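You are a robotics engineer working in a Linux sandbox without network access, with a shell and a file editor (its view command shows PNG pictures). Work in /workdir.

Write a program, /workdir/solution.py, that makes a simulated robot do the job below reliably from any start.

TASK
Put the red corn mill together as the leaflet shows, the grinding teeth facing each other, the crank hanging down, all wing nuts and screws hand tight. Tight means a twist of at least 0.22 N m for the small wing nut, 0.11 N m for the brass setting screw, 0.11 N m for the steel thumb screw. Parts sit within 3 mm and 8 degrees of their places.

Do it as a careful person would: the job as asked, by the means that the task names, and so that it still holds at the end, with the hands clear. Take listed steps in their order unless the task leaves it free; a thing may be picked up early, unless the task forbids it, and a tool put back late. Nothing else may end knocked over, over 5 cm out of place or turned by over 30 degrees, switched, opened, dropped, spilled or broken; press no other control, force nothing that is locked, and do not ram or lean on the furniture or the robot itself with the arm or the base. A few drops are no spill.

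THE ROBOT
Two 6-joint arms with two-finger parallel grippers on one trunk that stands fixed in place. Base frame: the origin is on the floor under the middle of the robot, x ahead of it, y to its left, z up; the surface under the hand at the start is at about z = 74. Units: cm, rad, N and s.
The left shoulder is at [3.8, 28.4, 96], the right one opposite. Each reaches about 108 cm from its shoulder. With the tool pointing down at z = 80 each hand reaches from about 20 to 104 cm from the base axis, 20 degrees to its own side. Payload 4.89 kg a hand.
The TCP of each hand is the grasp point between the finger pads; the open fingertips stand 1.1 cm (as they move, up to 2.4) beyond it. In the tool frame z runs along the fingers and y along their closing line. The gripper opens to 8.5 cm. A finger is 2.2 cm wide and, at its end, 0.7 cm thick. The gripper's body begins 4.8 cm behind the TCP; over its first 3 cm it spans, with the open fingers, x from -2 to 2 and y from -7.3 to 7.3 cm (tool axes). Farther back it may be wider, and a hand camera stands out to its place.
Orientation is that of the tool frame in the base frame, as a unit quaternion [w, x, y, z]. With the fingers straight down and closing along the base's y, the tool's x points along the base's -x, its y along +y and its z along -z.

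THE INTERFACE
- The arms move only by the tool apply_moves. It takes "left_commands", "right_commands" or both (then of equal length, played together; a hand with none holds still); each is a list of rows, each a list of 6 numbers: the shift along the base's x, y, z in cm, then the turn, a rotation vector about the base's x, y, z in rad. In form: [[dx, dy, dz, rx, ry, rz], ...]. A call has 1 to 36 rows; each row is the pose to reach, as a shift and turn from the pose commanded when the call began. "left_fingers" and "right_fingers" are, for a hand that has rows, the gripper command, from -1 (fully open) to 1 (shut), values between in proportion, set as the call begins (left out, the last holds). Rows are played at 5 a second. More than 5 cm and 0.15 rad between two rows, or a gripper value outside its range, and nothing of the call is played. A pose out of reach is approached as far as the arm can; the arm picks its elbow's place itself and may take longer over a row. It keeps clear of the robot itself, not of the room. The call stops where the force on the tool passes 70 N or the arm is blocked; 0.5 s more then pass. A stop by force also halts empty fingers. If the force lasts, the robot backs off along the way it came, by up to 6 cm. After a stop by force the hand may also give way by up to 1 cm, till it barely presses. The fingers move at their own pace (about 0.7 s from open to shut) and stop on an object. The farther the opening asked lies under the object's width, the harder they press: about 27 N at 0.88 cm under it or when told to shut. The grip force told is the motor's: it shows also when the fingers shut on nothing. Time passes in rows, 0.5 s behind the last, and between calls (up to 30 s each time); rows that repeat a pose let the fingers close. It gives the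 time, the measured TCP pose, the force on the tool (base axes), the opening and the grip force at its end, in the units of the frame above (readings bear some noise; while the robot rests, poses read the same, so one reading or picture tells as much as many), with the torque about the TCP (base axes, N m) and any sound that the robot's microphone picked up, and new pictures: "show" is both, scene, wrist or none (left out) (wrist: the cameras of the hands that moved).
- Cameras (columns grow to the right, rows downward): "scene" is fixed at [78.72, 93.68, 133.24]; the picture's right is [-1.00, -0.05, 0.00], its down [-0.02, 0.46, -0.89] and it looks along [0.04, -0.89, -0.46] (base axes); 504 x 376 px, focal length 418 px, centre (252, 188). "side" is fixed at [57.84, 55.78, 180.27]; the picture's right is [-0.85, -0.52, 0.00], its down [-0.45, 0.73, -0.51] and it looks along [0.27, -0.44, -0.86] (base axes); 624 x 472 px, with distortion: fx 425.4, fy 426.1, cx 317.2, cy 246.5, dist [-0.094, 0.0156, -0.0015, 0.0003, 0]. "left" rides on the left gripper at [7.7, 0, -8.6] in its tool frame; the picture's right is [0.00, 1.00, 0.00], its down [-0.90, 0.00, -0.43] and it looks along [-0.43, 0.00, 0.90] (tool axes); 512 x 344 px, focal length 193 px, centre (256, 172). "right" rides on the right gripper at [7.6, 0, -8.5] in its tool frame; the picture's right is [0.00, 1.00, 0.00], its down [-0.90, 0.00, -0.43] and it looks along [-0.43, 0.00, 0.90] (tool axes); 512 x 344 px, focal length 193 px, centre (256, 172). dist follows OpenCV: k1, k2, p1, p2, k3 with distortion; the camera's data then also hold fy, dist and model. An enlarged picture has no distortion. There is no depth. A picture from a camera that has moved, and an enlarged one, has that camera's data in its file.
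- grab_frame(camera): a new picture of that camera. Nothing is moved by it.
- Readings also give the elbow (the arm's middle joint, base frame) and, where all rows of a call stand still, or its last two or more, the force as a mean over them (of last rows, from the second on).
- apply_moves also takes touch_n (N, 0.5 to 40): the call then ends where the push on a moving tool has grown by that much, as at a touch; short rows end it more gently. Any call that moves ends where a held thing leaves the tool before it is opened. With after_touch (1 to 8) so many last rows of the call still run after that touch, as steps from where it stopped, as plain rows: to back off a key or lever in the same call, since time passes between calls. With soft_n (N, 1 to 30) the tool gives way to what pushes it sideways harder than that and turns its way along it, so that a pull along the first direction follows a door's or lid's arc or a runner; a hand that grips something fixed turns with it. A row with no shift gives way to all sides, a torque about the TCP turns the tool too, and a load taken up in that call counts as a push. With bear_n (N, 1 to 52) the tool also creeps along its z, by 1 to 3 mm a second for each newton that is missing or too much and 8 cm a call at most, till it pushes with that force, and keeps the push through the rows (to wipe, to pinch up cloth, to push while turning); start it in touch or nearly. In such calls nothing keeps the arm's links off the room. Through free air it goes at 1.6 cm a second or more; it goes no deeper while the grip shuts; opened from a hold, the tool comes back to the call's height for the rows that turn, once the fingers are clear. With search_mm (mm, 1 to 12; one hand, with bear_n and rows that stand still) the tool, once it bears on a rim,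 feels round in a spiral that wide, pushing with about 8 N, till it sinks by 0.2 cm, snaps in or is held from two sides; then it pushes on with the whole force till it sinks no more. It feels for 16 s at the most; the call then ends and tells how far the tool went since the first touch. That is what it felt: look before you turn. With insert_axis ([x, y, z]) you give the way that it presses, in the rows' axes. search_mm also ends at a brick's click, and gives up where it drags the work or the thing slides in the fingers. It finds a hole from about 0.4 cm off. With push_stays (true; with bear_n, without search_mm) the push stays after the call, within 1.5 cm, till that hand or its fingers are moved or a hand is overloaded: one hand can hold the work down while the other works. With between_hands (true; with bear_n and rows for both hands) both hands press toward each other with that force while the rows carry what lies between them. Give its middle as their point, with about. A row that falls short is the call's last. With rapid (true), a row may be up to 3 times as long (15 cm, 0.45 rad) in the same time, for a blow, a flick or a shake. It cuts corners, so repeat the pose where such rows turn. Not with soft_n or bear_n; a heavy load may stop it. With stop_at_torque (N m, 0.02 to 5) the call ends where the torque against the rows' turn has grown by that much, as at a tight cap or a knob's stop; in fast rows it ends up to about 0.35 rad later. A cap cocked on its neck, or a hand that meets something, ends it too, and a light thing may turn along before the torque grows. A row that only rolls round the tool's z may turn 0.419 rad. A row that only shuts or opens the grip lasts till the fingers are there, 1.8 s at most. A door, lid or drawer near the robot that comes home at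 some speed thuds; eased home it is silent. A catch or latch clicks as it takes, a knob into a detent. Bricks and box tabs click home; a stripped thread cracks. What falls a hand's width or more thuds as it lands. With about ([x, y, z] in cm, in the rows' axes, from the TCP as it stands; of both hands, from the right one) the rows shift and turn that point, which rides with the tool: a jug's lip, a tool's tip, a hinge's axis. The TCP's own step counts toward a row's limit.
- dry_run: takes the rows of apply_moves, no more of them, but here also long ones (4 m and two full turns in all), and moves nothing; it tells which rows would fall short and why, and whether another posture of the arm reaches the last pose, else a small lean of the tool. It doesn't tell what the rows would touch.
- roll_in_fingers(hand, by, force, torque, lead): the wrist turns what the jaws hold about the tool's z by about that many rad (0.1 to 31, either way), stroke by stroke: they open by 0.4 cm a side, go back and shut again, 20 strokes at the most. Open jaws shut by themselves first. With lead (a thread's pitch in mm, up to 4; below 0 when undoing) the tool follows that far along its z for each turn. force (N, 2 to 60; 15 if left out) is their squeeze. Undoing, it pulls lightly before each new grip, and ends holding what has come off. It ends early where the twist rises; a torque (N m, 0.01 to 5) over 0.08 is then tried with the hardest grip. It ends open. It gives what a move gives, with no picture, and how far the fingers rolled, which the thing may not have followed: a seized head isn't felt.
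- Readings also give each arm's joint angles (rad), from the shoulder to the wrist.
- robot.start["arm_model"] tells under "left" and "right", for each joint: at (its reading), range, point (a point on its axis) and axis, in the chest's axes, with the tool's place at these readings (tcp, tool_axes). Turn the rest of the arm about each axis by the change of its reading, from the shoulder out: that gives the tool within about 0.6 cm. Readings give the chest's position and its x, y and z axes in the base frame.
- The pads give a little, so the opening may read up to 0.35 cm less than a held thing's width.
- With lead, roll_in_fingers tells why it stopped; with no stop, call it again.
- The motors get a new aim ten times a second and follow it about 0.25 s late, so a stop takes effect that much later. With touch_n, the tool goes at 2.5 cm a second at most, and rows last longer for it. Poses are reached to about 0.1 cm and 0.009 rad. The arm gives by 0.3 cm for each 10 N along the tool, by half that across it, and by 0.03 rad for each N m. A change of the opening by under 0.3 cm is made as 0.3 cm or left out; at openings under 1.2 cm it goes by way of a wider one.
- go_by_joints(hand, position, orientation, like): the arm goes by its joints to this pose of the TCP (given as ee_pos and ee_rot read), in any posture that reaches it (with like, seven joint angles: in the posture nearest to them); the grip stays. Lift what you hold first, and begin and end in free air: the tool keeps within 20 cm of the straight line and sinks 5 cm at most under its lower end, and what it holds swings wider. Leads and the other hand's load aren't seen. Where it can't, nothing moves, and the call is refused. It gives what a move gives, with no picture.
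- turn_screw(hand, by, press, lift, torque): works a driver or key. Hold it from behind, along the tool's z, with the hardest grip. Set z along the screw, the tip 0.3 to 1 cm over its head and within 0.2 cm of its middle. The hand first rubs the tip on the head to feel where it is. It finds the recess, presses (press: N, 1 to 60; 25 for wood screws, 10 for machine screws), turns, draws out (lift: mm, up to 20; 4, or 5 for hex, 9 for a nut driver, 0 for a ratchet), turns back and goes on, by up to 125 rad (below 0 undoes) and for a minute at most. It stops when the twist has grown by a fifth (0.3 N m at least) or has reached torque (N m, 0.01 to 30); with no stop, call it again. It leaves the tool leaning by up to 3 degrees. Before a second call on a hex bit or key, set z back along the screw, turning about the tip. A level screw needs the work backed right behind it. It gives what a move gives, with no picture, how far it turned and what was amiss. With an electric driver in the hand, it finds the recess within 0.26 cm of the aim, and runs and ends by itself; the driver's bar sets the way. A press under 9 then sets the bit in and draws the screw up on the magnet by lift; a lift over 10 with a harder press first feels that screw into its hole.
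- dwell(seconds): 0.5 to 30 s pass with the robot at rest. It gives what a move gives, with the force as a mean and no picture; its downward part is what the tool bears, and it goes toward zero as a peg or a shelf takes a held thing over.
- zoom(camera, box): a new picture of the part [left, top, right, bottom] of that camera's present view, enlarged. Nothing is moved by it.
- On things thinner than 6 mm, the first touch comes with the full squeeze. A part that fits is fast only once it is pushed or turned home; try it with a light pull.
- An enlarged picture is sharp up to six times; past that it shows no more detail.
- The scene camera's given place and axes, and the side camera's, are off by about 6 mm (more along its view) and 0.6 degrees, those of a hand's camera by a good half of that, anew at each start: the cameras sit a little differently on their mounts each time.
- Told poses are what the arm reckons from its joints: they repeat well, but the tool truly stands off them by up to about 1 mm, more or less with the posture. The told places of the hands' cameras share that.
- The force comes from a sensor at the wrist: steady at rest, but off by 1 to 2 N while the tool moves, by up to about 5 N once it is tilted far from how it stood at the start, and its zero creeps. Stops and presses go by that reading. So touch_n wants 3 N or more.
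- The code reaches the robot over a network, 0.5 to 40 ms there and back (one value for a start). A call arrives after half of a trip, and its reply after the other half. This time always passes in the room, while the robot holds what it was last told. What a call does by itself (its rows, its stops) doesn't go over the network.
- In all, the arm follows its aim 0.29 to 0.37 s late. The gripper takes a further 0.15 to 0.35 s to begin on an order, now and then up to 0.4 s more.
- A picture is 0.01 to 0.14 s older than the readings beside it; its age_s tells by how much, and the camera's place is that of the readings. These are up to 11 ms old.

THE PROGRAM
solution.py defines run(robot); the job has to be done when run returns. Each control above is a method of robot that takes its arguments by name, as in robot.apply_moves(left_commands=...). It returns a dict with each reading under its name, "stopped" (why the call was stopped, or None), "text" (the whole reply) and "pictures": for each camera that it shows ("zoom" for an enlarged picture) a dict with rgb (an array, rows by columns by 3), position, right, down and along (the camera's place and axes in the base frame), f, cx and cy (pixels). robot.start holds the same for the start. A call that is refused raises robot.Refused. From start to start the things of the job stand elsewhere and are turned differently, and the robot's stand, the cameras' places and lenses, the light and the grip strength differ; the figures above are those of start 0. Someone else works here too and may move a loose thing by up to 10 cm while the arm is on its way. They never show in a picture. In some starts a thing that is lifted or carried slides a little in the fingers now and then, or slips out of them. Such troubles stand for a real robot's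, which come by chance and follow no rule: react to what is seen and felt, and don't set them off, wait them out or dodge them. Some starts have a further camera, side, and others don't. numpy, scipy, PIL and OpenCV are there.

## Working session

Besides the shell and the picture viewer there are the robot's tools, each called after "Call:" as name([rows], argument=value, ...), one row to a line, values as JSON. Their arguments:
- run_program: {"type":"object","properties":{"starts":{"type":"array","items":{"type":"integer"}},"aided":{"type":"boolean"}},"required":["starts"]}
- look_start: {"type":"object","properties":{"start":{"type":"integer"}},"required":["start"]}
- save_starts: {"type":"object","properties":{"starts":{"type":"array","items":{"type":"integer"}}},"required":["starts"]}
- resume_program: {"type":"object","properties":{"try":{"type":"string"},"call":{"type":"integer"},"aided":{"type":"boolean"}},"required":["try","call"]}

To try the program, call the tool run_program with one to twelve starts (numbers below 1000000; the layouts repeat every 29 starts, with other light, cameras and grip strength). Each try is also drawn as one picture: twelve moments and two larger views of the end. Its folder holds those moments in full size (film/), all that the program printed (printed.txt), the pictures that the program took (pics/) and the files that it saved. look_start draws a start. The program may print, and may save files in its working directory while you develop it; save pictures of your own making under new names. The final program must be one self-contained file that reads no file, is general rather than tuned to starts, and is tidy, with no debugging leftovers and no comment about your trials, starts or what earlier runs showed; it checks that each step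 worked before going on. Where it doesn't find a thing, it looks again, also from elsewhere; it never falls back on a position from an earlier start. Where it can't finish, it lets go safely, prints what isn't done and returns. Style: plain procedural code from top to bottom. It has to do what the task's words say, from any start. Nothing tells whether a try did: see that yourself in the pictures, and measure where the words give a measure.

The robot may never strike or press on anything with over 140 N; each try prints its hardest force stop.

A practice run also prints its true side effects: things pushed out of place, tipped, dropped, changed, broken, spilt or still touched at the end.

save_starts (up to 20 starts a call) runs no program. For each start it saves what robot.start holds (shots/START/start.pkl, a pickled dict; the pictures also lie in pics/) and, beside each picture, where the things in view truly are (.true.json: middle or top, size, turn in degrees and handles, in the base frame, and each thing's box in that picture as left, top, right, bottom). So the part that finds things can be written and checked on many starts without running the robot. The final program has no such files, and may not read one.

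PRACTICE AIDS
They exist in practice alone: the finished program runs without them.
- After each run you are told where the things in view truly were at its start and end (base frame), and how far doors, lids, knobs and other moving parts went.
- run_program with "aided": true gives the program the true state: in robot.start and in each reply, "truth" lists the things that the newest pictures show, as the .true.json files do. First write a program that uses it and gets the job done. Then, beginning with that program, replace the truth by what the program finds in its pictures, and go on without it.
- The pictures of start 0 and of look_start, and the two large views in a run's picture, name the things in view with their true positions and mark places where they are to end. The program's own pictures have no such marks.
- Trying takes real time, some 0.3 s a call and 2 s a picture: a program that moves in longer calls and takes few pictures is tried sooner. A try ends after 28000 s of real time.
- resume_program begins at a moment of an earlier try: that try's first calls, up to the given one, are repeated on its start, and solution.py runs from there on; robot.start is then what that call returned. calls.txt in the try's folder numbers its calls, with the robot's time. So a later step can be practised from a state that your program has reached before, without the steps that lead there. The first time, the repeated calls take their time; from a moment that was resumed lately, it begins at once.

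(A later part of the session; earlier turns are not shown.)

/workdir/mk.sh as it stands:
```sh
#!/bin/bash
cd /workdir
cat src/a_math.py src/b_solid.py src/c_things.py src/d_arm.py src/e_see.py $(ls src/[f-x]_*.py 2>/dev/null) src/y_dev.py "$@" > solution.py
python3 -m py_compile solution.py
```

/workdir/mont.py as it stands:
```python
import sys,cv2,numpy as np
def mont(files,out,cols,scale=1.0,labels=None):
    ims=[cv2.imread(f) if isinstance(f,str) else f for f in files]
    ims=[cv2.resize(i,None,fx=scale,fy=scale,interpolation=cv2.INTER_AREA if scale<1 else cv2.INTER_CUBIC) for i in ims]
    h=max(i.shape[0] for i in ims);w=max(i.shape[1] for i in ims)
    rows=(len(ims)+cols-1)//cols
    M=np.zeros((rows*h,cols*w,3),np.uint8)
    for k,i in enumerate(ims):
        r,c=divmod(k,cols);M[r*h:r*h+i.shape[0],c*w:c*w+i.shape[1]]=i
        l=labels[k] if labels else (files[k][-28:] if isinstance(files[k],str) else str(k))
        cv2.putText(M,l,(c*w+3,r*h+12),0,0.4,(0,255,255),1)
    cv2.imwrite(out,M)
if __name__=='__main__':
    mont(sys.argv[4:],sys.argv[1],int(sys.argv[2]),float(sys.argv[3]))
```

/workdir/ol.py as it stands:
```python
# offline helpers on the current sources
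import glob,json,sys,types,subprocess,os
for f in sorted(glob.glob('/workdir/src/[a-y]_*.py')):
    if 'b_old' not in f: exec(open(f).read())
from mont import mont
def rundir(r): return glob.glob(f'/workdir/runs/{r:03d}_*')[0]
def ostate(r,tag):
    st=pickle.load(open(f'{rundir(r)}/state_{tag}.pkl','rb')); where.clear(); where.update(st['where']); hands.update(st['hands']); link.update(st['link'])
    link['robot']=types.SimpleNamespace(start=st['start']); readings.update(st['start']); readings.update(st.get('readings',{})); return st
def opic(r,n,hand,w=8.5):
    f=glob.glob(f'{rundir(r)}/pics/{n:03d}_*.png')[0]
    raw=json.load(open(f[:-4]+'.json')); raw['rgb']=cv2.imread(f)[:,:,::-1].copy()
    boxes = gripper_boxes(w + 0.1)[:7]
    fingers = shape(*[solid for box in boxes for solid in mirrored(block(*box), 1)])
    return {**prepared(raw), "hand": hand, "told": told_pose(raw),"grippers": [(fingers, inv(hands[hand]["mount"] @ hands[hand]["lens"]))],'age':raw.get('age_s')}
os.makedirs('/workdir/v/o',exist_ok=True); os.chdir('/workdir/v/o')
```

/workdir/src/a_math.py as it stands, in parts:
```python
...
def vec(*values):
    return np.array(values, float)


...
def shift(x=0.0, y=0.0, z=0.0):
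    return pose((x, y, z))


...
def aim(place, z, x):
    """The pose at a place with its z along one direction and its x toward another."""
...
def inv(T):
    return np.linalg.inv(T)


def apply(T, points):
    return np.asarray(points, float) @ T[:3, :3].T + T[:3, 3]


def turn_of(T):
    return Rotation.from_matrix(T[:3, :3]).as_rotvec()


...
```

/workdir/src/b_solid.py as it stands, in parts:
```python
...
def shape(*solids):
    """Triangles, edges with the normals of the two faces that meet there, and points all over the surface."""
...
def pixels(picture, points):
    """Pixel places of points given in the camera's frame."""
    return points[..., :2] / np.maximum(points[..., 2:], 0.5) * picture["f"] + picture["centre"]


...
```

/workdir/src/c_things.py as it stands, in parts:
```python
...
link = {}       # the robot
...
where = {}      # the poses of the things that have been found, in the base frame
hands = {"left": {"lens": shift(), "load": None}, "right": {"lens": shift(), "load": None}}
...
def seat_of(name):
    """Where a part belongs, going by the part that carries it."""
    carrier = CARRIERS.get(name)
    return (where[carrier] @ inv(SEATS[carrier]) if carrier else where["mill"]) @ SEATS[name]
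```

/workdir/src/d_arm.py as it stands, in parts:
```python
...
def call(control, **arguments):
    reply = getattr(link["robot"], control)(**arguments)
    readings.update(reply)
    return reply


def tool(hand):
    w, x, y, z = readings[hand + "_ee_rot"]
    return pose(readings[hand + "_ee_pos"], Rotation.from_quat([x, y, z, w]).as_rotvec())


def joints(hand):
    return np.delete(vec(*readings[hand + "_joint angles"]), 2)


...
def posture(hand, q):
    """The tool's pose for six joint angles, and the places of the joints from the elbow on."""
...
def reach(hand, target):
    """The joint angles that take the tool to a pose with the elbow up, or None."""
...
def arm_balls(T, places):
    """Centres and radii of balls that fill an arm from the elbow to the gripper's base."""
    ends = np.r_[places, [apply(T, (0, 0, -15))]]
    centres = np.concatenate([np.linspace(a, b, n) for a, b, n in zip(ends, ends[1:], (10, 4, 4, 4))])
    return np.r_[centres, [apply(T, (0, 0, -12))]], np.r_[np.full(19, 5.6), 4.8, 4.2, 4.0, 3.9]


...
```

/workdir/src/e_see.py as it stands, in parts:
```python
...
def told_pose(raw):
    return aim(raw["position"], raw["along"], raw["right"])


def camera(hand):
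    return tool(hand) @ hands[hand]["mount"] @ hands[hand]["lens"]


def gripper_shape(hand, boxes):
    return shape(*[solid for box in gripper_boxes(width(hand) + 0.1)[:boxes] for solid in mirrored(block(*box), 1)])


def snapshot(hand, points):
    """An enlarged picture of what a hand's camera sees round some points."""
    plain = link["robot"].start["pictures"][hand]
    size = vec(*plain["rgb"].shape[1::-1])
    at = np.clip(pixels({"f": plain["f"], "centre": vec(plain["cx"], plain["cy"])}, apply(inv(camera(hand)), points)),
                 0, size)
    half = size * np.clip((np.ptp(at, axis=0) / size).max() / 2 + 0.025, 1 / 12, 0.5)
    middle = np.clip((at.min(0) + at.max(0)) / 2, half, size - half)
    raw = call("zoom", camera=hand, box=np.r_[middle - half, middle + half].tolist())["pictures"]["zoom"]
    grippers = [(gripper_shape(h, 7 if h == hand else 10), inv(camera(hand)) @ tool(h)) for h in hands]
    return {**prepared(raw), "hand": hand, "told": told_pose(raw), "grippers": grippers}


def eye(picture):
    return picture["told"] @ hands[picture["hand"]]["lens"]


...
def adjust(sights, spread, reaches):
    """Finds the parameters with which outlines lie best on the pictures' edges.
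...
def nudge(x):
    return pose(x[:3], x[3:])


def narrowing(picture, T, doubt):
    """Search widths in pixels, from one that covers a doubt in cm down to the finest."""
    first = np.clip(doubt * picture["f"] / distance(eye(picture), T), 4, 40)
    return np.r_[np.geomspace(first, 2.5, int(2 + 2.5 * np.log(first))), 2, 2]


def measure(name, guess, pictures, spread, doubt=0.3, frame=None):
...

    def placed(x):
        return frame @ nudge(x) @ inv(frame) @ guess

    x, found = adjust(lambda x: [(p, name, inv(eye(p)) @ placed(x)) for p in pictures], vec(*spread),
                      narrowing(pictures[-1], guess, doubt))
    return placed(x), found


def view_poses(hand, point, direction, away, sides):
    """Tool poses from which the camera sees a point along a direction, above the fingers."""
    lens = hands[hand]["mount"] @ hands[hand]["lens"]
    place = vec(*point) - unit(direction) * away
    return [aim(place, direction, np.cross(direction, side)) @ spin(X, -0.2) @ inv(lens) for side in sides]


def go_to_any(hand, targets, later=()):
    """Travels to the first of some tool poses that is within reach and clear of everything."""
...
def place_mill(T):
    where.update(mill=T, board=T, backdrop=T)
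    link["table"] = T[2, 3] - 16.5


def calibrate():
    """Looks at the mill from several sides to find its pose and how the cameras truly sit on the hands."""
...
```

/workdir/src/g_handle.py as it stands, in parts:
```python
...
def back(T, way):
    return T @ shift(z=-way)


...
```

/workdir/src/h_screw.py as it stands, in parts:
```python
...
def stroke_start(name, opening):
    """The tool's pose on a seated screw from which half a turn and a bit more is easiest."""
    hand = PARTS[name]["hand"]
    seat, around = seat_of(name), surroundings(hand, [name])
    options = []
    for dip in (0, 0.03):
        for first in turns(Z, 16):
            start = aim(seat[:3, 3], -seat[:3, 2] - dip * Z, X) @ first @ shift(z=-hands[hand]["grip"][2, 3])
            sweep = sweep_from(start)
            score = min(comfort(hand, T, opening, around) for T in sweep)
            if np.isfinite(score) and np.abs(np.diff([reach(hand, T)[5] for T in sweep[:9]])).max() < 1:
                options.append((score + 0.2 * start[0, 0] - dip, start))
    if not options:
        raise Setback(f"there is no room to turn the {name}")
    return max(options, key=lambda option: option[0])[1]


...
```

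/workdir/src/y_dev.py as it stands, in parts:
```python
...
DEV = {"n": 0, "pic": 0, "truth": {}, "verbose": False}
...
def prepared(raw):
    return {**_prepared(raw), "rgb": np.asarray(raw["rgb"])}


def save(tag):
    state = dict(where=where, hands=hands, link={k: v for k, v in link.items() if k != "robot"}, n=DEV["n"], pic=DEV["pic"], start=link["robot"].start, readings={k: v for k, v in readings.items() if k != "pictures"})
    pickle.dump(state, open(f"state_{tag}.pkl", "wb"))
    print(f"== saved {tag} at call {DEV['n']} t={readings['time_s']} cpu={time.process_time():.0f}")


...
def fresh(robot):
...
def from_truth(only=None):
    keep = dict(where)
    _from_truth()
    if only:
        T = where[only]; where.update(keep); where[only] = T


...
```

Call:
run_program(starts=[1,2,3], aided=true)

```text
start 1: the program ran to its end; ended at 363 s after 177 calls; force stops 0; side effects: none; picture: runs/020_start1/film.png
truly, at the start (base frame, cm): notched grinding ring middle [80.5, 34.9, 79.0], turned 90.0 degrees; feed auger middle [70.2, 27.4, 77.8], turned 0.0 degrees; hubbed grinding disc middle [80.5, 28.6, 79.1], turned 90.0 degrees; brass thrust thimble middle [77.8, -3.9, 75.8], turned -126.0 degrees; bridge yoke middle [82.6, 22.9, 76.1], turned 87.0 degrees; brass shaft collar middle [70.5, -7.9, 75.4], turned -93.0 degrees; mill crank middle [70.9, -27.2, 75.4], turned -102.0 degrees; arched plate guard middle [70.5, 5.0, 77.6], turned -90.0 degrees; funnel hopper middle [70.0, -47.8, 79.4], turned -68.0 degrees; wooden hopper cover middle [98.0, -36.1, 76.0], turned -58.0 degrees; small wing nut middle [87.6, 36.5, 75.9], turned -76.0 degrees; small wing nut middle [90.2, 31.2, 75.9], turned -95.0 degrees; brass setting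 screw middle [91.5, 24.2, 77.2], turned -90.0 degrees; steel thumb screw middle [70.5, -14.5, 77.2], turned -90.0 degrees
truly, at the end (base frame, cm): notched grinding ring middle [85.5, -0.1, 90.4], turned 0.0 degrees; feed auger middle [85.5, -6.6, 90.4], turned 107.0 degrees; hubbed grinding disc middle [85.5, 1.4, 90.4], turned 107.0 degrees; brass thrust thimble middle [85.5, 3.3, 90.4], turned 178.0 degrees; bridge yoke middle [85.5, 5.0, 90.4], turned 89.0 degrees; brass shaft collar middle [70.5, -7.9, 75.4], turned -93.0 degrees; mill crank middle [70.9, -27.2, 75.4], turned -102.0 degrees; arched plate guard middle [70.5, 5.0, 77.6], turned -90.0 degrees; funnel hopper middle [70.0, -47.8, 79.4], turned -68.0 degrees; wooden hopper cover middle [98.0, -36.1, 76.0], turned -58.0 degrees; small wing nut middle [87.6, 36.5, 75.9], turned -76.0 degrees; small wing nut middle [86.5, 24.1, 75.9], turned -107.0 degrees; brass setting screw middle [91.5, 24.2, 77.2], turned -90.0 degrees; steel thumb screw middle [70.5, -14.5, 77.2], turned -90.0 degrees; corn mill leaflet middle [106.1, 35.5, 87.3], turned -91.0 degrees
pu=38
[('brass thrust thimble', [77.8, -3.9, 75.8], -126.0)]
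  #120 fit thimble at [77.81 -3.97 74.96] moved [ 0.01 -0.07 -0.04] 0.005 found [0.95] [33]
  #122 fit thimble at [77.79 -3.98 74.97] moved [-0.02 -0.01  0.01] 0.023 found [0.88 0.92] [34]
  #129 fit mill  moved [0.04 0.01 0.07] 0.000 found [0.83] [35]
  #130 fit mill  moved [-0.01 -0.    0.04] 0.000 found [0.8] [36]
  #130 fit thimble off seat [ 0.    2.62 -0.05] [-0.005 -1.568  0.004] moved [ 0.01 -0.07 -0.06] 0.003 found [0.98 0.74] [36]
  #132 fit mill  moved [0.04 0.01 0.07] 0.000 found [0.84] [37]
  #133 fit mill  moved [ 0.01 -0.01  0.03] 0.000 found [0.83] [38]
  #133 fit thimble off seat [0.02 1.68 0.  ] [-0.003 -1.575  0.   ] moved [ 0.02  0.   -0.02] 0.002 found [0.96 0.78] [38]
  #139 fit mill  moved [0.01 0.   0.03] 0.000 found [0.83] [39]
  #140 fit mill  moved [0.04 0.01 0.07] 0.000 found [0.82] [40]
  #140 fit thimble off seat [ 0.    0.04 -0.09] [ 0.003 -1.57  -0.001] moved [ 0.01  0.02 -0.06] 0.002 found [0.9  0.98] [40]
== saved thimble at call 140 t=288.7 cpu=47
  #145 fit yoke at [82.55 22.64 76.07] moved [-0.04 -0.07 -0.03] 0.008 found [0.64] [41]
  #147 fit yoke at [82.54 22.59 76.03] moved [-0.01 -0.04 -0.04] 0.011 found [0.65 0.89] [42]
  #153 fit mill  moved [ 0.04  0.01 -0.  ] 0.000 found [0.77] [43]
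  #154 fit mill  moved [ 0.04  0.07 -0.02] 0.000 found [0.81] [44]
  #154 fit yoke off seat [-0.04  2.97  0.01] [-0.006  0.005  0.007] moved [-0.01 -0.11  0.02] 0.012 found [0.79 0.87] [44]
  #156 fit mill  moved [0.05 0.02 0.02] 0.000 found [0.77] [45]
  #157 fit mill  moved [ 0.01  0.06 -0.05] 0.000 found [0.8] [46]
  #157 fit yoke off seat [-0.03  2.13  0.01] [ 0.003 -0.002 -0.001] moved [ 0.   -0.    0.01] 0.004 found [0.85 0.91] [46]
  #167 fit mill  moved [ 0.02  0.06 -0.03] 0.000 found [0.79] [47]
  #168 fit mill  moved [0.06 0.02 0.01] 0.000 found [0.75] [48]
  #168 fit yoke off seat [ 0.01  0.04 -0.05] [ 0.    -0.001  0.002] moved [ 0.01  0.04 -0.05] 0.003 found [0.84 0.94] [48]
== saved yoke at call 168 t=341.9 cpu=55
  #172 fit first wing nut at [90.15 31.15 74.98] moved [-0.05 -0.05 -0.02] 0.007 found [0.87] [49]
  #174 fit first wing nut at [90.14 31.15 74.98] moved [-0.  0.  0.] 0.001 found [0.87 0.85] [50]
!! SETBACK first wing nut the first wing nut is not between the fingers width 0.0 at [90.17 31.14 78.57] call 176
== saved trouble176 at call 176 t=363.3 cpu=55
[('small wing nut', [87.6, 36.5, 75.9], -76.0), ('small wing nut', [86.5, 24.1, 75.9], -107.0)]

start 2: the program ran to its end; ended at 532 s after 241 calls; force stops 0; side effects: pm nut is still touched; picture: runs/020_start2/film.png
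truly, at the start (base frame, cm): notched grinding ring middle [80.5, 34.9, 79.0], turned 90.0 degrees; feed auger middle [70.2, 27.4, 77.8], turned 0.0 degrees; hubbed grinding disc middle [80.5, 28.6, 79.1], turned 90.0 degrees; brass thrust thimble middle [76.9, -7.1, 75.8], turned -107.0 degrees; bridge yoke middle [80.7, 23.9, 76.1], turned 91.0 degrees; brass shaft collar middle [72.4, -0.8, 75.4], turned -110.0 degrees; mill crank middle [74.9, -25.2, 75.4], turned -92.0 degrees; arched plate guard middle [70.5, 5.0, 77.6], turned -90.0 degrees; funnel hopper middle [70.3, -44.4, 79.4], turned -107.0 degrees; wooden hopper cover middle [103.9, -32.5, 76.0], turned -106.0 degrees; small wing nut middle [87.6, 34.0, 75.9], turned -71.0 degrees; small wing nut middle [91.5, 30.2, 75.9], turned -90.0 degrees; brass setting screw middle [91.5, 24.2, 77.2], turned -90.0 degrees; steel thumb screw middle [70.5, -14.5, 77.2], turned -90.0 degrees
truly, at the end (base frame, cm): notched grinding ring middle [85.5, -0.1, 90.4], turned 0.0 degrees; feed auger middle [85.5, -6.6, 90.4], turned 171.0 degrees; hubbed grinding disc middle [85.5, 1.4, 90.4], turned 172.0 degrees; brass thrust thimble middle [85.5, 3.3, 90.4], turned 0.0 degrees; bridge yoke middle [85.5, 5.0, 90.4], turned -176.0 degrees; brass shaft collar middle [72.4, -0.8, 75.4], turned -110.0 degrees; mill crank middle [74.9, -25.2, 75.4], turned -92.0 degrees; arched plate guard middle [70.5, 5.0, 77.6], turned -90.0 degrees; funnel hopper middle [70.3, -44.4, 79.4], turned -107.0 degrees; wooden hopper cover middle [103.9, -32.5, 76.0], turned -106.0 degrees; small wing nut middle [87.6, 34.0, 79.0], turned -71.0 degrees; small wing nut middle [79.9, 6.2, 90.5], turned 0.0 degrees; brass setting screw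 middle [91.5, 24.2, 77.2], turned -90.0 degrees; steel thumb screw middle [70.5, -14.5, 77.2], turned -90.0 degrees; corn mill leaflet middle [107.7, 24.0, 87.3], turned -87.0 degrees
 yoke at [80.64 23.8  76.08] moved [-0.06  0.09 -0.02] 0.012 found [0.79] [37]
  #135 fit yoke at [80.63 23.8  76.08] moved [-0.01  0.    0.  ] 0.009 found [0.77 0.92] [38]
  #141 fit mill  moved [-0.03 -0.01  0.  ] 0.000 found [0.82] [39]
  #142 fit mill  moved [-0.01  0.1  -0.04] 0.001 found [0.81] [40]
  #142 fit yoke off seat [ 0.04  2.98 -0.08] [-0.002  0.     0.003] moved [ 0.1  -0.1  -0.07] 0.006 found [0.78 0.9 ] [40]
  #144 fit mill  moved [-0.03 -0.    0.  ] 0.000 found [0.81] [41]
  #145 fit mill  moved [-0.01  0.1  -0.06] 0.001 found [0.79] [42]
  #145 fit yoke off seat [0.04 2.04 0.01] [-0.002  0.001 -0.003] moved [-0.05  0.    0.01] 0.002 found [0.79 0.94] [42]
  #155 fit mill  moved [-0.    0.1  -0.07] 0.000 found [0.73] [43]
  #156 fit mill  moved [-0.03 -0.01  0.01] 0.000 found [0.78] [44]
  #156 fit yoke off seat [ 0.01  0.04 -0.08] [0.002 0.001 0.002] moved [ 0.01  0.04 -0.08] 0.003 found [0.87 0.84] [44]
== saved yoke at call 156 t=325.8 cpu=51
  #160 fit first wing nut at [91.47 30.24 74.94] moved [-0.03  0.04 -0.06] 0.008 found [0.84] [45]
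  #162 fit first wing nut at [91.48 30.22 74.93] moved [ 0.01 -0.02 -0.01] 0.006 found [0.83 0.77] [46]
  #168 fit mill  moved [-0.    0.01  0.  ] 0.000 found [0.89] [47]
  #169 fit mill  moved [0.   0.   0.09] 0.000 found [0.66] [48]
  #169 fit first wing nut off seat [-0.02  2.05  0.01] [0.014 0.005 0.002] moved [ 0.01 -0.02  0.  ] 0.014 found [0.76 0.82] [48]
  #171 fit mill  moved [ 0. -0.  0.] 0.000 found [0.9] [49]
  #172 fit mill  moved [0. 0. 0.] 0.000 found [0.] [50]
  #172 fit first wing nut off seat [-0.08  1.12  0.02] [ 0.007 -0.011 -0.002] moved [-0.03 -0.03  0.06] 0.019 found [0.49 0.85] [50]
  felt [0.   0.   0.19 0.24 0.25 0.33 0.32]
  #230 fit mill  moved [-0.09  0.04  0.1 ] 0.001 found [0.8] [51]
  #231 fit mill  moved [0.   0.01 0.01] 0.000 found [0.91] [52]
  #231 fit first wing nut off seat [ 0.01 -0.    0.03] [-0.003  3.028  0.001] moved [ 0.01 -0.    0.03] 0.020 found [0.88 0.98] [52]
== saved first at call 231 t=508.2 cpu=56
  #235 fit second wing nut at [87.54 34.   74.95] moved [-0.06 -0.   -0.05] 0.002 found [0.95] [53]
  #237 fit second wing nut at [87.56 33.99 74.94] moved [ 0.02 -0.01 -0.01] 0.003 found [0.94 0.92] [54]
!! SETBACK second wing nut there is no room to turn the second wing nut width 0.45 at [87.56 33.97 81.55] call 240
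== saved trouble240 at call 240 t=531.7 cpu=58
[('small wing nut', [87.6, 34.0, 79.0], -71.0), ('small wing nut', [79.9, 6.2, 90.5], 0.0)]

start 3: the program ran to its end; ended at 502 s after 230 calls; force stops 0; side effects: pm nut is still touched; picture: runs/020_start3/film.png
truly, at the start (base frame, cm): notched grinding ring middle [80.5, 34.9, 79.0], turned 90.0 degrees; feed auger middle [70.2, 27.4, 77.8], turned 0.0 degrees; hubbed grinding disc middle [80.5, 28.6, 79.1], turned 90.0 degrees; brass thrust thimble middle [75.7, -12.5, 75.8], turned -86.0 degrees; bridge yoke middle [83.5, 18.5, 76.1], turned 103.0 degrees; brass shaft collar middle [77.6, -7.3, 75.4], turned -108.0 degrees; mill crank middle [72.7, -31.1, 75.4], turned -80.0 degrees; arched plate guard middle [70.5, 5.0, 77.6], turned -90.0 degrees; funnel hopper middle [74.4, -47.4, 79.4], turned -66.0 degrees; wooden hopper cover middle [92.4, -28.4, 76.0], turned -99.0 degrees; small wing nut middle [90.5, 36.7, 75.9], turned -95.0 degrees; small wing nut middle [87.9, 31.3, 75.9], turned -84.0 degrees; brass setting screw middle [91.5, 24.2, 77.2], turned -90.0 degrees; steel thumb screw middle [70.5, -14.5, 77.2], turned -90.0 degrees
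truly, at the end (base frame, cm): notched grinding ring middle [85.5, -0.1, 90.4], turned 0.0 degrees; feed auger middle [85.5, -6.6, 90.4], turned 176.0 degrees; hubbed grinding disc middle [85.5, 1.4, 90.4], turned 176.0 degrees; brass thrust thimble middle [85.5, 3.3, 90.4], turned -179.0 degrees; bridge yoke middle [83.5, 18.5, 76.1], turned 103.0 degrees; brass shaft collar middle [77.6, -7.3, 75.4], turned -108.0 degrees; mill crank middle [72.7, -31.1, 75.4], turned -80.0 degrees; arched plate guard middle [70.5, 5.0, 77.6], turned -90.0 degrees; funnel hopper middle [74.4, -47.4, 79.4], turned -66.0 degrees; wooden hopper cover middle [92.4, -28.4, 76.0], turned -99.0 degrees; small wing nut middle [90.4, 36.7, 79.0], turned -93.0 degrees; small wing nut middle [79.9, 6.2, 90.5], turned 0.0 degrees; brass setting screw middle [91.5, 24.2, 77.2], turned -90.0 degrees; steel thumb screw middle [70.5, -14.5, 77.2], turned -90.0 degrees; corn mill leaflet middle [112.7, 18.0, 87.3], turned -107.0 degrees
] moved [-0.04 -0.01 -0.04] 0.019 found [0.94 0.98] [36]
== saved thimble at call 129 t=277.3 cpu=42
  #134 fit yoke at [83.58 18.42 76.1 ] moved [ 0.04  0.1  -0.  ] 0.010 found [0.18] [37]
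!! SETBACK yoke the yoke is not where it was width 2.83 at [86.09 22.62 87.19] call 134
== saved trouble134 at call 134 t=291.9 cpu=43
[('bridge yoke', [83.5, 18.5, 76.1], 103.0)]
  #138 fit yoke at [83.58 18.4  76.1 ] moved [ 0.03  0.09 -0.  ] 0.011 found [0.18] [38]
!! SETBACK yoke the yoke is not where it was width 2.83 at [86.09 22.62 87.22] call 138
== saved trouble138 at call 138 t=294.5 cpu=43
[('bridge yoke', [83.5, 18.5, 76.1], 103.0)]
  #142 fit yoke at [83.58 18.41 76.1 ] moved [ 0.03  0.09 -0.  ] 0.011 found [0.16] [39]
!! SETBACK yoke the yoke is not where it was width 2.83 at [86.09 22.63 87.22] call 142
== saved trouble142 at call 142 t=297.1 cpu=43
[('bridge yoke', [83.5, 18.5, 76.1], 103.0)]
== saved yoke at call 143 t=297.1 cpu=43
  #146 fit first wing nut at [87.82 31.4  74.99] moved [-0.08  0.1  -0.01] 0.009 found [0.92] [40]
  #148 fit first wing nut at [87.86 31.34 74.94] moved [ 0.04 -0.06 -0.05] 0.003 found [0.9  0.91] [41]
  #154 fit mill  moved [ 0.04 -0.   -0.  ] 0.000 found [0.98] [42]
  #155 fit mill  moved [-0.03  0.02 -0.04] 0.000 found [0.9] [43]
  #155 fit first wing nut off seat [0.02 2.06 0.03] [0.001 0.002 0.001] moved [-0.01 -0.01  0.04] 0.009 found [0.84 0.65] [43]
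  #157 fit mill  moved [ 0.04 -0.02 -0.  ] 0.000 found [0.98] [44]
  #158 fit mill  moved [-0.02  0.01 -0.05] 0.000 found [0.89] [45]
  #158 fit first wing nut off seat [0.04 1.09 0.02] [0.005 0.006 0.004] moved [-0.01 -0.02  0.  ] 0.006 found [0.85 0.6 ] [45]
  felt [0.   0.   0.18 0.23 0.24 0.25 0.28 0.3  0.32 0.32]
  #219 fit mill  moved [-0.07 -0.    0.01] 0.000 found [0.81] [46]
  #220 fit mill  moved [ 0.04 -0.02  0.  ] 0.000 found [0.97] [47]
  #220 fit first wing nut off seat [ 0.    0.04 -0.  ] [ 0.001 -3.132 -0.008] moved [ 0.    0.04 -0.  ] 0.013 found [0.92 0.89] [47]
== saved first at call 220 t=478.4 cpu=49
  #224 fit second wing nut at [90.41 36.82 75.  ] moved [-0.09  0.12 -0.  ] 0.009 found [0.93] [48]
  #226 fit second wing nut at [90.43 36.76 74.95] moved [ 0.03 -0.06 -0.05] 0.004 found [0.91 0.91] [49]
!! SETBACK second wing nut there is no room to turn the second wing nut width 0.43 at [90.44 36.74 81.55] call 229
== saved trouble229 at call 229 t=501.8 cpu=50
[('small wing nut', [90.4, 36.7, 79.0], -93.0), ('small wing nut', [79.9, 6.2, 90.5], 0.0)]
```

```bash
cd /workdir; cat > p.sh <<'EOF'
#!/bin/bash
# prints of a run without the mill's registrations: p.sh RUN[_startN] [width]
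for d in /workdir/runs/$(printf %03d $((10#${1%%_*})))_$( [[ $1 == *_* ]] && echo start${1##*_} || echo '*'); do
echo "### $d"; grep -v "fit mill  moved" $d/printed.txt | sed 's/| None | *$//; s/  */ /g' | cut -c1-${2:-200}
done
EOF
./p.sh 20 150 | grep -n "###\|!!\|==\|^\[" ; ./p.sh 20_1 150 | head -42; python3 mont.py v/m.png 2 1 runs/020_start3/fit03[78].png runs/020_start2/fit0{49,50}.png
```

```text
1:### /workdir/runs/020_start1
3:[0.77 0.85 0.8 0.78 0.84 0.86 0.43 0.83]
4:== saved cal at call 22 t=57.1 cpu=7
10:== saved ring at call 44 t=102.1 cpu=13
18:== saved auger at call 81 t=172.9 cpu=25
24:== saved disc at call 104 t=218.6 cpu=33
27:!! SETBACK thimble the thimble is not where it was width 3.4 at [76.74 -5.6 82.64] call 110
28:== saved trouble110 at call 110 t=236.6 cpu=36
29:[('brass thrust thimble', [77.8, -3.9, 75.8], -126.0)]
32:!! SETBACK thimble the thimble is not where it was width 3.4 at [76.71 -5.55 82.64] call 116
33:== saved trouble116 at call 116 t=245.9 cpu=38
34:[('brass thrust thimble', [77.8, -3.9, 75.8], -126.0)]
40:== saved thimble at call 140 t=288.7 cpu=47
46:== saved yoke at call 168 t=341.9 cpu=55
49:!! SETBACK first wing nut the first wing nut is not between the fingers width 0.0 at [90.17 31.14 78.57] call 176
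50:== saved trouble176 at call 176 t=363.3 cpu=55
51:[('small wing nut', [87.6, 36.5, 75.9], -76.0), ('small wing nut', [86.5, 24.1, 75.9], -107.0)]
52:### /workdir/runs/020_start2
54:[0.82 0.84 0.78 0.77 0.83 0.89 0.86 0.88]
55:== saved cal at call 22 t=57.7 cpu=8
61:== saved ring at call 44 t=103.2 cpu=13
69:== saved auger at call 81 t=174.8 cpu=25
75:== saved disc at call 104 t=221.0 cpu=34
81:== saved thimble at call 128 t=271.5 cpu=44
87:== saved yoke at call 156 t=325.8 cpu=51
94:== saved first at call 231 t=508.2 cpu=56
97:!! SETBACK second wing nut there is no room to turn the second wing nut width 0.45 at [87.56 33.97 81.55] call 240
98:== saved trouble240 at call 240 t=531.7 cpu=58
99:[('small wing nut', [87.6, 34.0, 79.0], -71.0), ('small wing nut', [79.9, 6.2, 90.5], 0.0)]
100:### /workdir/runs/020_start3
102:[0.81 0.81 0.74 0.76 0.82 0.87 0.87 0.88]
103:== saved cal at call 22 t=57.5 cpu=8
109:== saved ring at call 44 t=102.6 cpu=13
117:== saved auger at call 81 t=174.5 cpu=25
123:== saved disc at call 104 t=219.5 cpu=33
129:== saved thimble at call 129 t=277.3 cpu=42
131:!! SETBACK yoke the yoke is not where it was width 2.83 at [86.09 22.62 87.19] call 134
132:== saved trouble134 at call 134 t=291.9 cpu=43
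133:[('bridge yoke', [83.5, 18.5, 76.1], 103.0)]
135:!! SETBACK yoke the yoke is not where it was width 2.83 at [86.09 22.62 87.22] call 138
136:== saved trouble138 at call 138 t=294.5 cpu=43
137:[('bridge yoke', [83.5, 18.5, 76.1], 103.0)]
139:!! SETBACK yoke the yoke is not where it was width 2.83 at [86.09 22.63 87.22] call 142
140:== saved trouble142 at call 142 t=297.1 cpu=43
141:[('bridge yoke', [83.5, 18.5, 76.1], 103.0)]
142:== saved yoke at call 143 t=297.1 cpu=43
149:== saved first at call 220 t=478.4 cpu=49
152:!! SETBACK second wing nut there is no room to turn the second wing nut width 0.43 at [90.44 36.74 81.55] call 229
153:== saved trouble229 at call 229 t=501.8 cpu=50
154:[('small wing nut', [90.4, 36.7, 79.0], -93.0), ('small wing nut', [79.9, 6.2, 90.5], 0.0)]
### /workdir/runs/020_start1
 #2 fit mill at [85.86 0.03 89.94] moved [ 0.36 -0.27 -0.56] 0.006 found [0.81] [0]
[0.77 0.85 0.8 0.78 0.84 0.86 0.43 0.83]
== saved cal at call 22 t=57.1 cpu=7
 #25 fit ring at [80.49 34.44 79.04] moved [-0.01 -0.06 -0.01] 0.002 found [0.82] [1]
 #27 fit ring at [80.48 34.44 79.02] moved [-0.01 -0.01 -0.02] 0.001 found [0.82 0.92] [2]
 #34 fit ring off seat [-0.02 2.25 -0.04] [0.005 0.002 0.009] moved [ 0.02 -0.03 -0.07] 0.006 found [0.94 0.9 ] [4]
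 #37 fit ring off seat [-0.01 1.26 0. ] [-0.001 -0.002 -0.003] moved [-0.03 0.03 0.02] 0.004 found [1. 0.96] [6]
 #44 fit ring off seat [ 0.01 0.02 -0.1 ] [ 0.003 -0.001 0.004] moved [ 0.01 0. -0.13] 0.005 found [0.91 0.98] [8]
== saved ring at call 44 t=102.1 cpu=13
 #48 fit auger at [70.17 34.3 77.74] moved [-0.03 -0.05 -0.06] 0.002 found [0.87] [9]
 #50 fit auger at [70.17 34.29 77.76] moved [-0.01 -0.01 0.01] 0.001 found [0.86 0.87] [10]
 #57 fit auger off seat [-0.04 19.24 -0.01] [-0.001 -0. -0.004] moved [-0.01 -0.02 0.03] 0.006 found [0.83 0.83] [12]
 #60 fit auger off seat [-0.04 18.27 -0.05] [-0.001 -0.002 -0.003] moved [-0.04 0.03 0.01] 0.002 found [0.84 0.85] [14]
 #64 fit auger off seat [ 0. 12.02 0.03] [ 0.002 -0.004 0.008] moved [-0. -0.02 -0.03] 0.003 found [0.9 0.83] [16]
 #70 fit auger off seat [ 0.03 6.58 -0.03] [-0.016 -0.007 -0.007] moved [ 0.01 -0.04 -0.04] 0.023 found [0.53 0.88] [18]
 #81 fit auger off seat [ 0.01 -0. 0.11] [ 0.021 -0.001 0.005] moved [-0.02 0.11 -0.07] 0.020 found [0.32 0.84] [20]
== saved auger at call 81 t=172.9 cpu=25
 #85 fit disc at [80.44 27.51 79.07] moved [-0.06 -0.09 -0.03] 0.006 found [0.93] [21]
 #87 fit disc at [80.51 27.53 79.04] moved [ 0.07 0.02 -0.03] 0.006 found [0.87 0.88] [22]
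 #94 fit disc off seat [-0.07 4.68 0.02] [ 0.024 0.003 -0. ] moved [-0.03 -0.13 0.02] 0.024 found [0.94 0.78] [24]
 #97 fit disc off seat [-0.02 3.8 -0.02] [ 0.002 -0.003 -0.001] moved [-0. -0.01 -0.02] 0.002 found [0.9 0.79] [26]
 #104 fit disc off seat [ 0.06 0.02 -0.1 ] [ 0.003 0.003 -0.003] moved [ 0.01 0.03 -0.04] 0.007 found [0.75 0.88] [28]
== saved disc at call 104 t=218.6 cpu=33
 #108 fit thimble at [77.84 -3.97 74.98] moved [ 0.04 -0.07 -0.02] 0.001 found [0.98] [29]
 #110 fit thimble at [77.82 -3.97 75. ] moved [-0.02 0. 0.02] 0.017 found [0.97 0.32] [30]
!! SETBACK thimble the thimble is not where it was width 3.4 at [76.74 -5.6 82.64] call 110
== saved trouble110 at call 110 t=236.6 cpu=36
[('brass thrust thimble', [77.8, -3.9, 75.8], -126.0)]
 #114 fit thimble at [77.82 -3.96 74.97] moved [ 0.02 -0.06 -0.03] 0.012 found [0.99] [31]
 #116 fit thimble at [77.81 -3.96 74.98] moved [-0.01 -0. 0.01] 0.018 found [0.98 0.38] [32]
!! SETBACK thimble the thimble is not where it was width 3.4 at [76.71 -5.55 82.64] call 116
== saved trouble116 at call 116 t=245.9 cpu=38
[('brass thrust thimble', [77.8, -3.9, 75.8], -126.0)]
 #120 fit thimble at [77.81 -3.97 74.96] moved [ 0.01 -0.07 -0.04] 0.005 found [0.95] [33]
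 #122 fit thimble at [77.79 -3.98 74.97] moved [-0.02 -0.01 0.01] 0.023 found [0.88 0.92] [34]
 #130 fit thimble off seat [ 0. 2.62 -0.05] [-0.005 -1.568 0.004] moved [ 0.01 -0.07 -0.06] 0.003 found [0.98 0.74] [36]
 #133 fit thimble off seat [0.02 1.68 0. ] [-0.003 -1.575 0. ] moved [ 0.02 0. -0.02] 0.002 found [0.96 0.78] [38]
 #140 fit thimble off seat [ 0. 0.04 -0.09] [ 0.003 -1.57 -0.001] moved [ 0.01 0.02 -0.06] 0.002 found [0.9 0.98] [40]
== saved thimble at call 140 t=288.7 cpu=47
 #145 fit yoke at [82.55 22.64 76.07] moved [-0.04 -0.07 -0.03] 0.008 found [0.64] [41]
 #147 fit yoke at [82.54 22.59 76.03] moved [-0.01 -0.04 -0.04] 0.011 found [0.65 0.89] [42]
```

View /workdir/v/m.png

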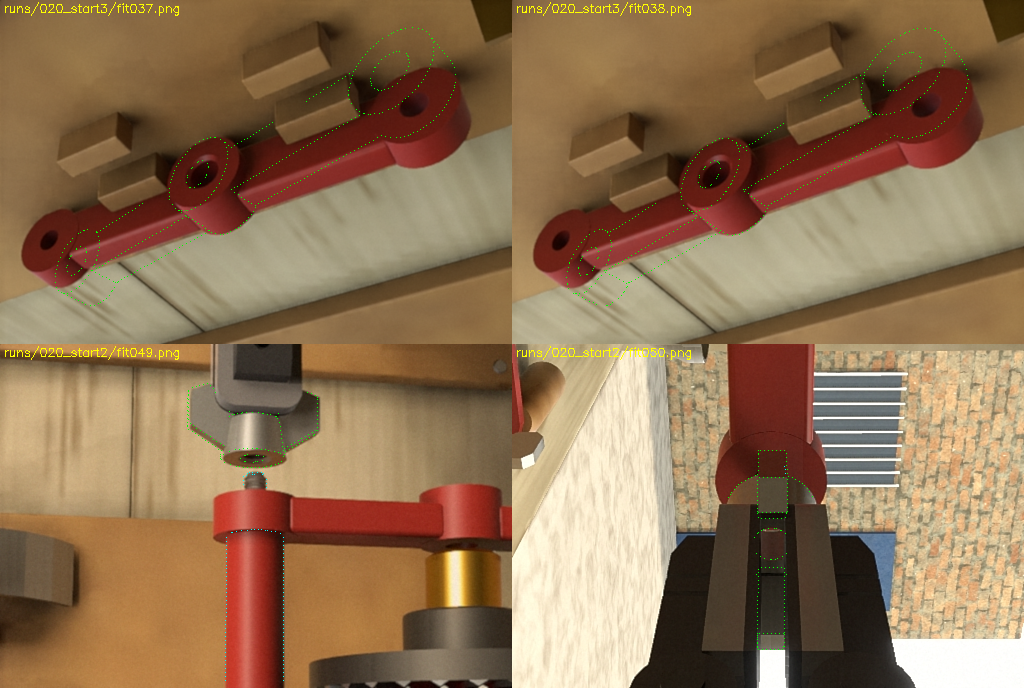

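```bash
cd /workdir && sed -i "s|def rundir(r): return glob.glob(f'/workdir/runs/{r:03d}_\*')\[0\]|def rundir(r): return glob.glob(f'/workdir/runs/{r:03d}_*')[0] if isinstance(r,int) else f'/workdir/runs/{r[0]:03d}_start{r[1]}'|" ol.py && cat > t3.py <<'EOF'
exec(open('/workdir/ol.py').read())
for st,tag in ((2,'trouble240'),(3,'trouble229')):
    ostate((20,st),tag)
    print(where['mill'][:3,3], turn_of(where['mill']))
    seat=seat_of('second wing nut')
    for yaw in (-0.03,0,0.03):
      for dip in (-0.03,0,0.02,0.03,0.045,0.06):
        T=aim(seat[:3,3], -seat[:3,2]-dip*Z+yaw*X, X)@shift(z=-3.6)
        qs=[reach('left',back(T,w)) for w in (-0.1,0,2,4,6)]
        print(yaw,dip,[None if q is None else q[[2,3,4]].round(2).tolist() for q in qs])
    break
EOF
python3 t3.py; python3 mont.py v/m.png 2 1 runs/020_start1/fit0{29,30,32,34}.png
```

```text
[85.525  0.248 90.429] [-0.003  0.002  0.   ]
-0.03 -0.03 [None, None, None, None, None]
-0.03 0 [None, None, None, None, None]
-0.03 0.02 [None, None, None, None, None]
-0.03 0.03 [None, None, None, None, None]
-0.03 0.045 [[0.29, 0.58, 0.09], [0.28, 0.57, 0.09], None, None, None]
-0.03 0.06 [[0.45, 0.8, 0.1], [0.44, 0.79, 0.1], [0.33, 0.61, 0.12], [0.21, 0.46, 0.14], None]
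0 -0.03 [None, None, None, None, None]
0 0 [None, None, None, None, None]
0 0.02 [None, None, None, None, None]
0 0.03 [[0.41, 0.65, 0.06], [0.41, 0.64, 0.06], [0.24, 0.41, 0.08], None, None]
0 0.045 [[0.59, 0.96, 0.07], [0.58, 0.94, 0.07], [0.45, 0.69, 0.09], [0.35, 0.52, 0.11], [0.25, 0.4, 0.13]]
0 0.06 [[0.67, 1.17, 0.08], [0.67, 1.15, 0.08], [0.57, 0.89, 0.09], [0.48, 0.71, 0.11], [0.4, 0.58, 0.13]]
0.03 -0.03 [None, None, None, None, None]
0.03 0 [None, None, None, None, None]
0.03 0.02 [[0.64, 0.98, 0.03], [0.63, 0.94, 0.03], [0.39, 0.5, 0.05], [0.26, 0.31, 0.07], [0.15, 0.2, 0.1]]
0.03 0.03 [[0.76, 1.29, 0.03], [0.75, 1.25, 0.03], [0.56, 0.77, 0.05], [0.43, 0.54, 0.08], [0.35, 0.4, 0.1]]
0.03 0.045 [[0.83, 1.54, 0.05], [0.83, 1.51, 0.05], [0.7, 1.06, 0.06], [0.59, 0.79, 0.08], [0.5, 0.62, 0.1]]
0.03 0.06 [[0.86, 1.68, 0.06], [0.85, 1.66, 0.06], [0.77, 1.27, 0.07], [0.68, 0.99, 0.09], [0.6, 0.8, 0.11]]
```

View /workdir/v/m.png

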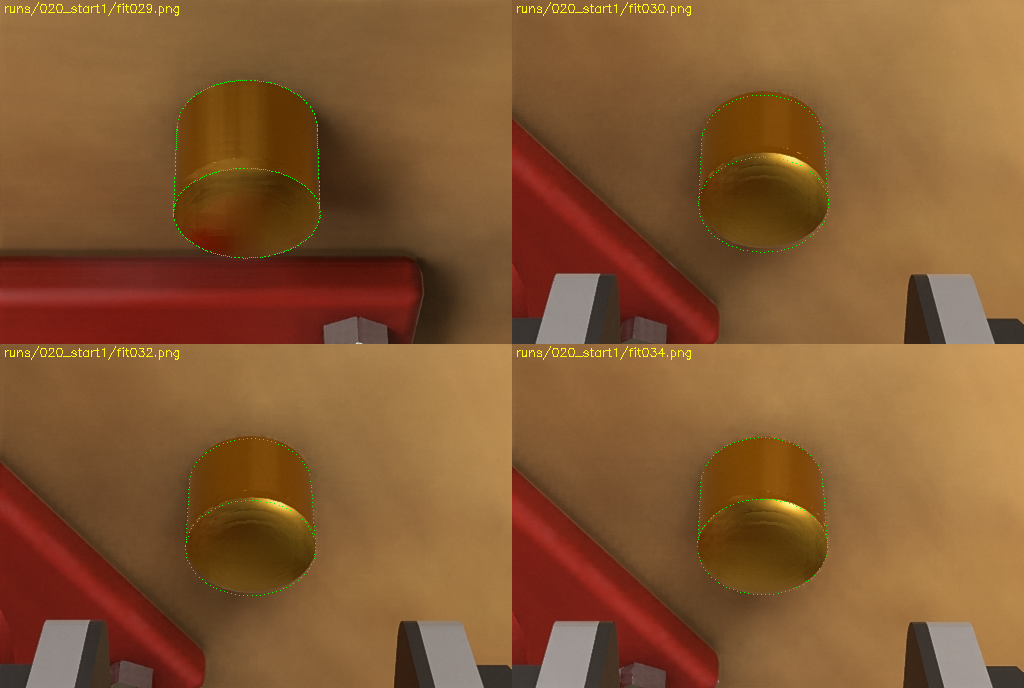

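```bash
cd /workdir && ls runs/020_start1/pics | head -4; cat runs/020_start1/pics/*zoom.json | head -c 900; echo; python3 - <<'EOF'
s=open('/workdir/src/e_see.py').read()
old=s[s.index('def snapshot('):s.index('def eye(')]
new='''def plain_view(hand, points):
    """Where points show in a hand's plain picture, and that picture's size."""
    plain = link["robot"].start["pictures"][hand]
    size = vec(*plain["rgb"].shape[1::-1])
    lens = {"f": plain["f"], "centre": vec(plain["cx"], plain["cy"])}
    return np.clip(pixels(lens, apply(inv(camera(hand)), points)), 0, size), size


def enlarged(hand, corner, size):
    return call("zoom", camera=hand, box=np.r_[corner, corner + size].tolist())["pictures"]["zoom"]


def as_picture(hand, raw):
    grippers = [(gripper_shape(h, 7 if h == hand else 10), inv(camera(hand)) @ tool(h)) for h in hands]
    return {**prepared(raw), "hand": hand, "told": told_pose(raw), "grippers": grippers}


def snapshot(hand, points):
    """An enlarged picture of what a hand's camera sees round some points."""
    at, size = plain_view(hand, points)
    half = size * np.clip((np.ptp(at, axis=0) / size).max() / 2 + 0.025, 1 / 12, 0.5)
    middle = np.clip((at.min(0) + at.max(0)) / 2, half, size - half)
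    return as_picture(hand, enlarged(hand, middle - half, 2 * half))


def panorama(hand, points):
    """A large picture of what a hand's camera sees round some points, joined from four-fold enlargements."""
    at, size = plain_view(hand, points)
    tile = size / 4
    count = np.clip(np.ceil(np.ptp(at, axis=0) / tile), 1, 4).astype(int)
    corner = np.clip(np.round((at.min(0) + at.max(0) - count * tile) / 2), 0, size - count * tile)
    tiles = [[enlarged(hand, corner + tile * (i, j), tile) for i in range(count[0])] for j in range(count[1])]
    return as_picture(hand, {**tiles[0][0], "rgb": np.vstack([np.hstack([t["rgb"] for t in row]) for row in tiles])})


'''
s=s.replace(old,new)
old=s[s.index('    def placed(x):'):s.index('def view_poses(')]
new='''    def placed(x):
        return frame @ nudge(x[:6]) @ inv(frame) @ guess

    def sights(x):
        return [(p, name, shift(*sag) @ inv(eye(p)) @ placed(x)) for p, sag in zip(pictures, x[6:].reshape(-1, 2))]

    sags = np.full(2 * len(pictures), 0.025 if len(pictures) > 1 else 0)
    x, found = adjust(sights, np.r_[spread, sags], narrowing(pictures[-1], guess, doubt))
    return placed(x), found


'''
s=s.replace(old,new)
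open('/workdir/src/e_see.py','w').write(s)
s=open('/workdir/src/h_screw.py').read()
s=s.replace('for dip in (0, 0.03):','for dip in (0, 0.03, 0.045, 0.06, 0.08):').replace('0.2 * start[0, 0] - dip','0.2 * start[0, 0] - 15 * dip')
open('/workdir/src/h_screw.py','w').write(s)
EOF
cat > x1.py <<'EOF'

def run(robot):
    fresh(robot)
    corners = vec(*[(x, y, z) for x in (60, 110) for y in (-56, 52) for z in (74, 84)])
    pics = []
    for hand, side in (("left", 1), ("right", -1)):
        go_to_any(hand, view_poses(hand, (82, 8 * side, 75), (0.35, -0.33 * side, -1), 56, [X]))
        print(tool(hand), joints(hand))
    for hand in hands:
        pics.append(panorama(hand, corners))
        cv2.imwrite(f"pano_{hand}.png", pics[-1]["rgb"][:, :, ::-1])
    place_mill(shift(85.5, 0.3, 90.5))
    from_truth()
    print(np.round(calibrate(), 2))
    link["pics"] = [{k: v for k, v in p.items() if k != "image"} for p in pics]
    link["truth"] = DEV["truth"]
    save("cal")
EOF
./mk.sh x1.py; cat > t3.py <<'EOF'
exec(open('/workdir/ol.py').read())
ostate((20,1),'cal')
for hand, side in (("left", 1), ("right", -1)):
    for T in view_poses(hand, (82, 8 * side, 75), (0.35, -0.33 * side, -1), 56, [X]):
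        print(T.round(2), reach(hand,T), (T@hands[hand]['mount'])[:3,3])
    mill=where['mill']
    for direction, up in (((0.8, -0.5, -0.8), (0, -1, 0)), ((0.1, -0.35, -1), (-1, 0, 0)), ((0.25, -1, -0.55), (0, 1, 0)), ((0.5, -0.7, -0.45), (0, 0, 1))):
        direction, up = vec(*direction) * (1, side, 1), vec(*up) * (1, side, 1)
        T=view_poses(hand, apply(mill, (0, -4, 1)), direction, 24, [up])[0]; q=reach(hand,T)
        if q is not None:
            c,r=arm_balls(*posture(hand,q)); print(T[:3,3], (c[:,2]-r).min())
        else: print(None)
EOF
python3 t3.py
```

```text
000_left.json
000_left.png
000_right.json
000_right.png
{"position": [69.9, 5.96, 106.99], "right": [-0.7071, 0.0001, -0.7071], "down": [0.1528, 0.9764, -0.1527], "along": [0.6904, -0.216, -0.6904], "f": 393.1, "cx": 239.3, "cy": 240.3, "age_s": 0.033}{"position": [83.04, 4.21, 114.06], "right": [-0.961, -0.2763, 0.0032], "down": [-0.2735, 0.9495, -0.1536], "along": [0.0394, -0.1484, -0.9881], "f": 372.6, "cx": 279.4, "cy": 227.0, "age_s": 0.049}{"position": [80.3, 16.73, 102.86], "right": [0.9098, 0.0058, 0.415], "down": [-0.3892, -0.3351, 0.858], "along": [0.144, -0.9422, -0.3025], "f": 406.1, "cx": 274.5, "cy": 310.5, "age_s": 0.036}{"position": [73.04, 13.51, 102.57], "right": [-0.8148, -0.5797, 0.003], "down": [-0.3667, 0.5112, -0.7773], "along": [0.4491, -0.6345, -0.6291], "f": 464.7, "cx": 321.0, "cy": 228.9, "age_s": 0.044}{"position": [70.34, -13.63, 106.44], "right": [0.7071, -0.0011, 0.7071], "down": [0.1525, -0.9762, -0.154], "alo
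[[  0.84  -0.     0.54  62.51]
 [  0.16  -0.95  -0.26  20.63]
 [  0.51   0.31  -0.8  114.02]
 [  0.     0.     0.     1.  ]] None [ 64.38   24.245 124.872]
[78.433  6.542 98.192] 98.5972003128019
None
[ 80.916   4.491 102.074] 105.94360498375065
[77.045  7.559 92.63 ] 83.33926558971868
[[  0.85  -0.     0.53  62.64]
 [ -0.17  -0.95   0.27 -20.77]
 [  0.5   -0.32  -0.81 114.51]
 [  0.     0.     0.     1.  ]] None [ 64.558 -24.432 125.308]
[ 78.057 -14.111  98.546] 99.53959583642137
None
[ 80.934 -12.656 102.072] 105.84317576579781
[ 76.88  -15.407  93.081] 84.45523329631928
```

```bash
cd /workdir && cat > t3.py <<'EOF'
exec(open('/workdir/ol.py').read())
ostate((20,1),'cal')
corners = vec(*[(x, y, z) for x in (60, 110) for y in (-56, 52) for z in (74, 84)])
for hand, side in (("left", 1), ("right", -1)):
  for d,aw in (((0.45, -0.3 * side, -1),58),((0.4, -0.3 * side, -1),54),((0.5, -0.35 * side, -1),62)):
    for T in view_poses(hand, (84, 6 * side, 75), d, aw, [-X]):
        c=T@hands[hand]['mount']
        print(T[:3,3], reach(hand,T), c[:3,3]); px=pixels({'f':193,'centre':vec(256,172)},apply(inv(c),corners)); print(px.round().T)
EOF
python3 t3.py
```

```text
[ 70.471  19.279 118.44 ] [0.04  0.293 1.204 1.675 1.29  0.084] [ 61.47   21.342 125.437]
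[[ 60.  18. 520. 582. 125. 104. 397. 408.]
 [ 34.  33.  26.  23. 171. 184. 225. 253.]]
[ 73.779  18.354 115.358] [0.051 0.402 1.12  1.66  1.288 0.084] [ 65.085  20.522 122.703]
[[ 50.   3. 551. 639. 117.  95. 410. 424.]
 [ 30.  27.   8.  -8. 175. 189. 234. 265.]]
[ 67.228  22.264 120.751] [-0.027  0.175  1.31   1.68   1.235  0.035] [ 57.985  24.538 127.356]
[[ 78.  42. 502. 548. 135. 117. 388. 395.]
 [ 37.  39.  41.  45. 164. 176. 223. 249.]]
[ 70.041 -19.379 118.718] [0.04  0.277 1.222 1.688 1.293 0.095] [ 61.023 -21.37  125.674]
[[ -34. -105.  445.  487.  104.   92.  382.  401.]
 [  29.   27.   30.   30.  227.  255.  170.  184.]]
[ 73.362 -18.459 115.653] [0.051 0.385 1.14  1.675 1.291 0.094] [ 64.648 -20.555 122.957]
[[ -68. -169.  454.  501.   90.   74.  389.  411.]
 [  11.   -3.   27.   23.  235.  267.  175.  189.]]
[ 66.789 -22.371 121.011] [-0.028  0.158  1.326  1.691  1.238  0.045] [ 57.53  -24.572 127.576]
[[-14. -68. 427. 463. 114. 106. 371. 389.]
 [ 44.  50.  34.  36. 225. 252. 163. 176.]]
```

```bash
cd /workdir && sed -i 's/(82, 8 \* side, 75), (0.35, -0.33 \* side, -1), 56, \[X\]/(84, 6 * side, 75), (0.45, -0.3 * side, -1), 58, [-X]/; /print(tool(hand), joints(hand))/d' x1.py && ./mk.sh x1.py
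```

```text
(no output)
```

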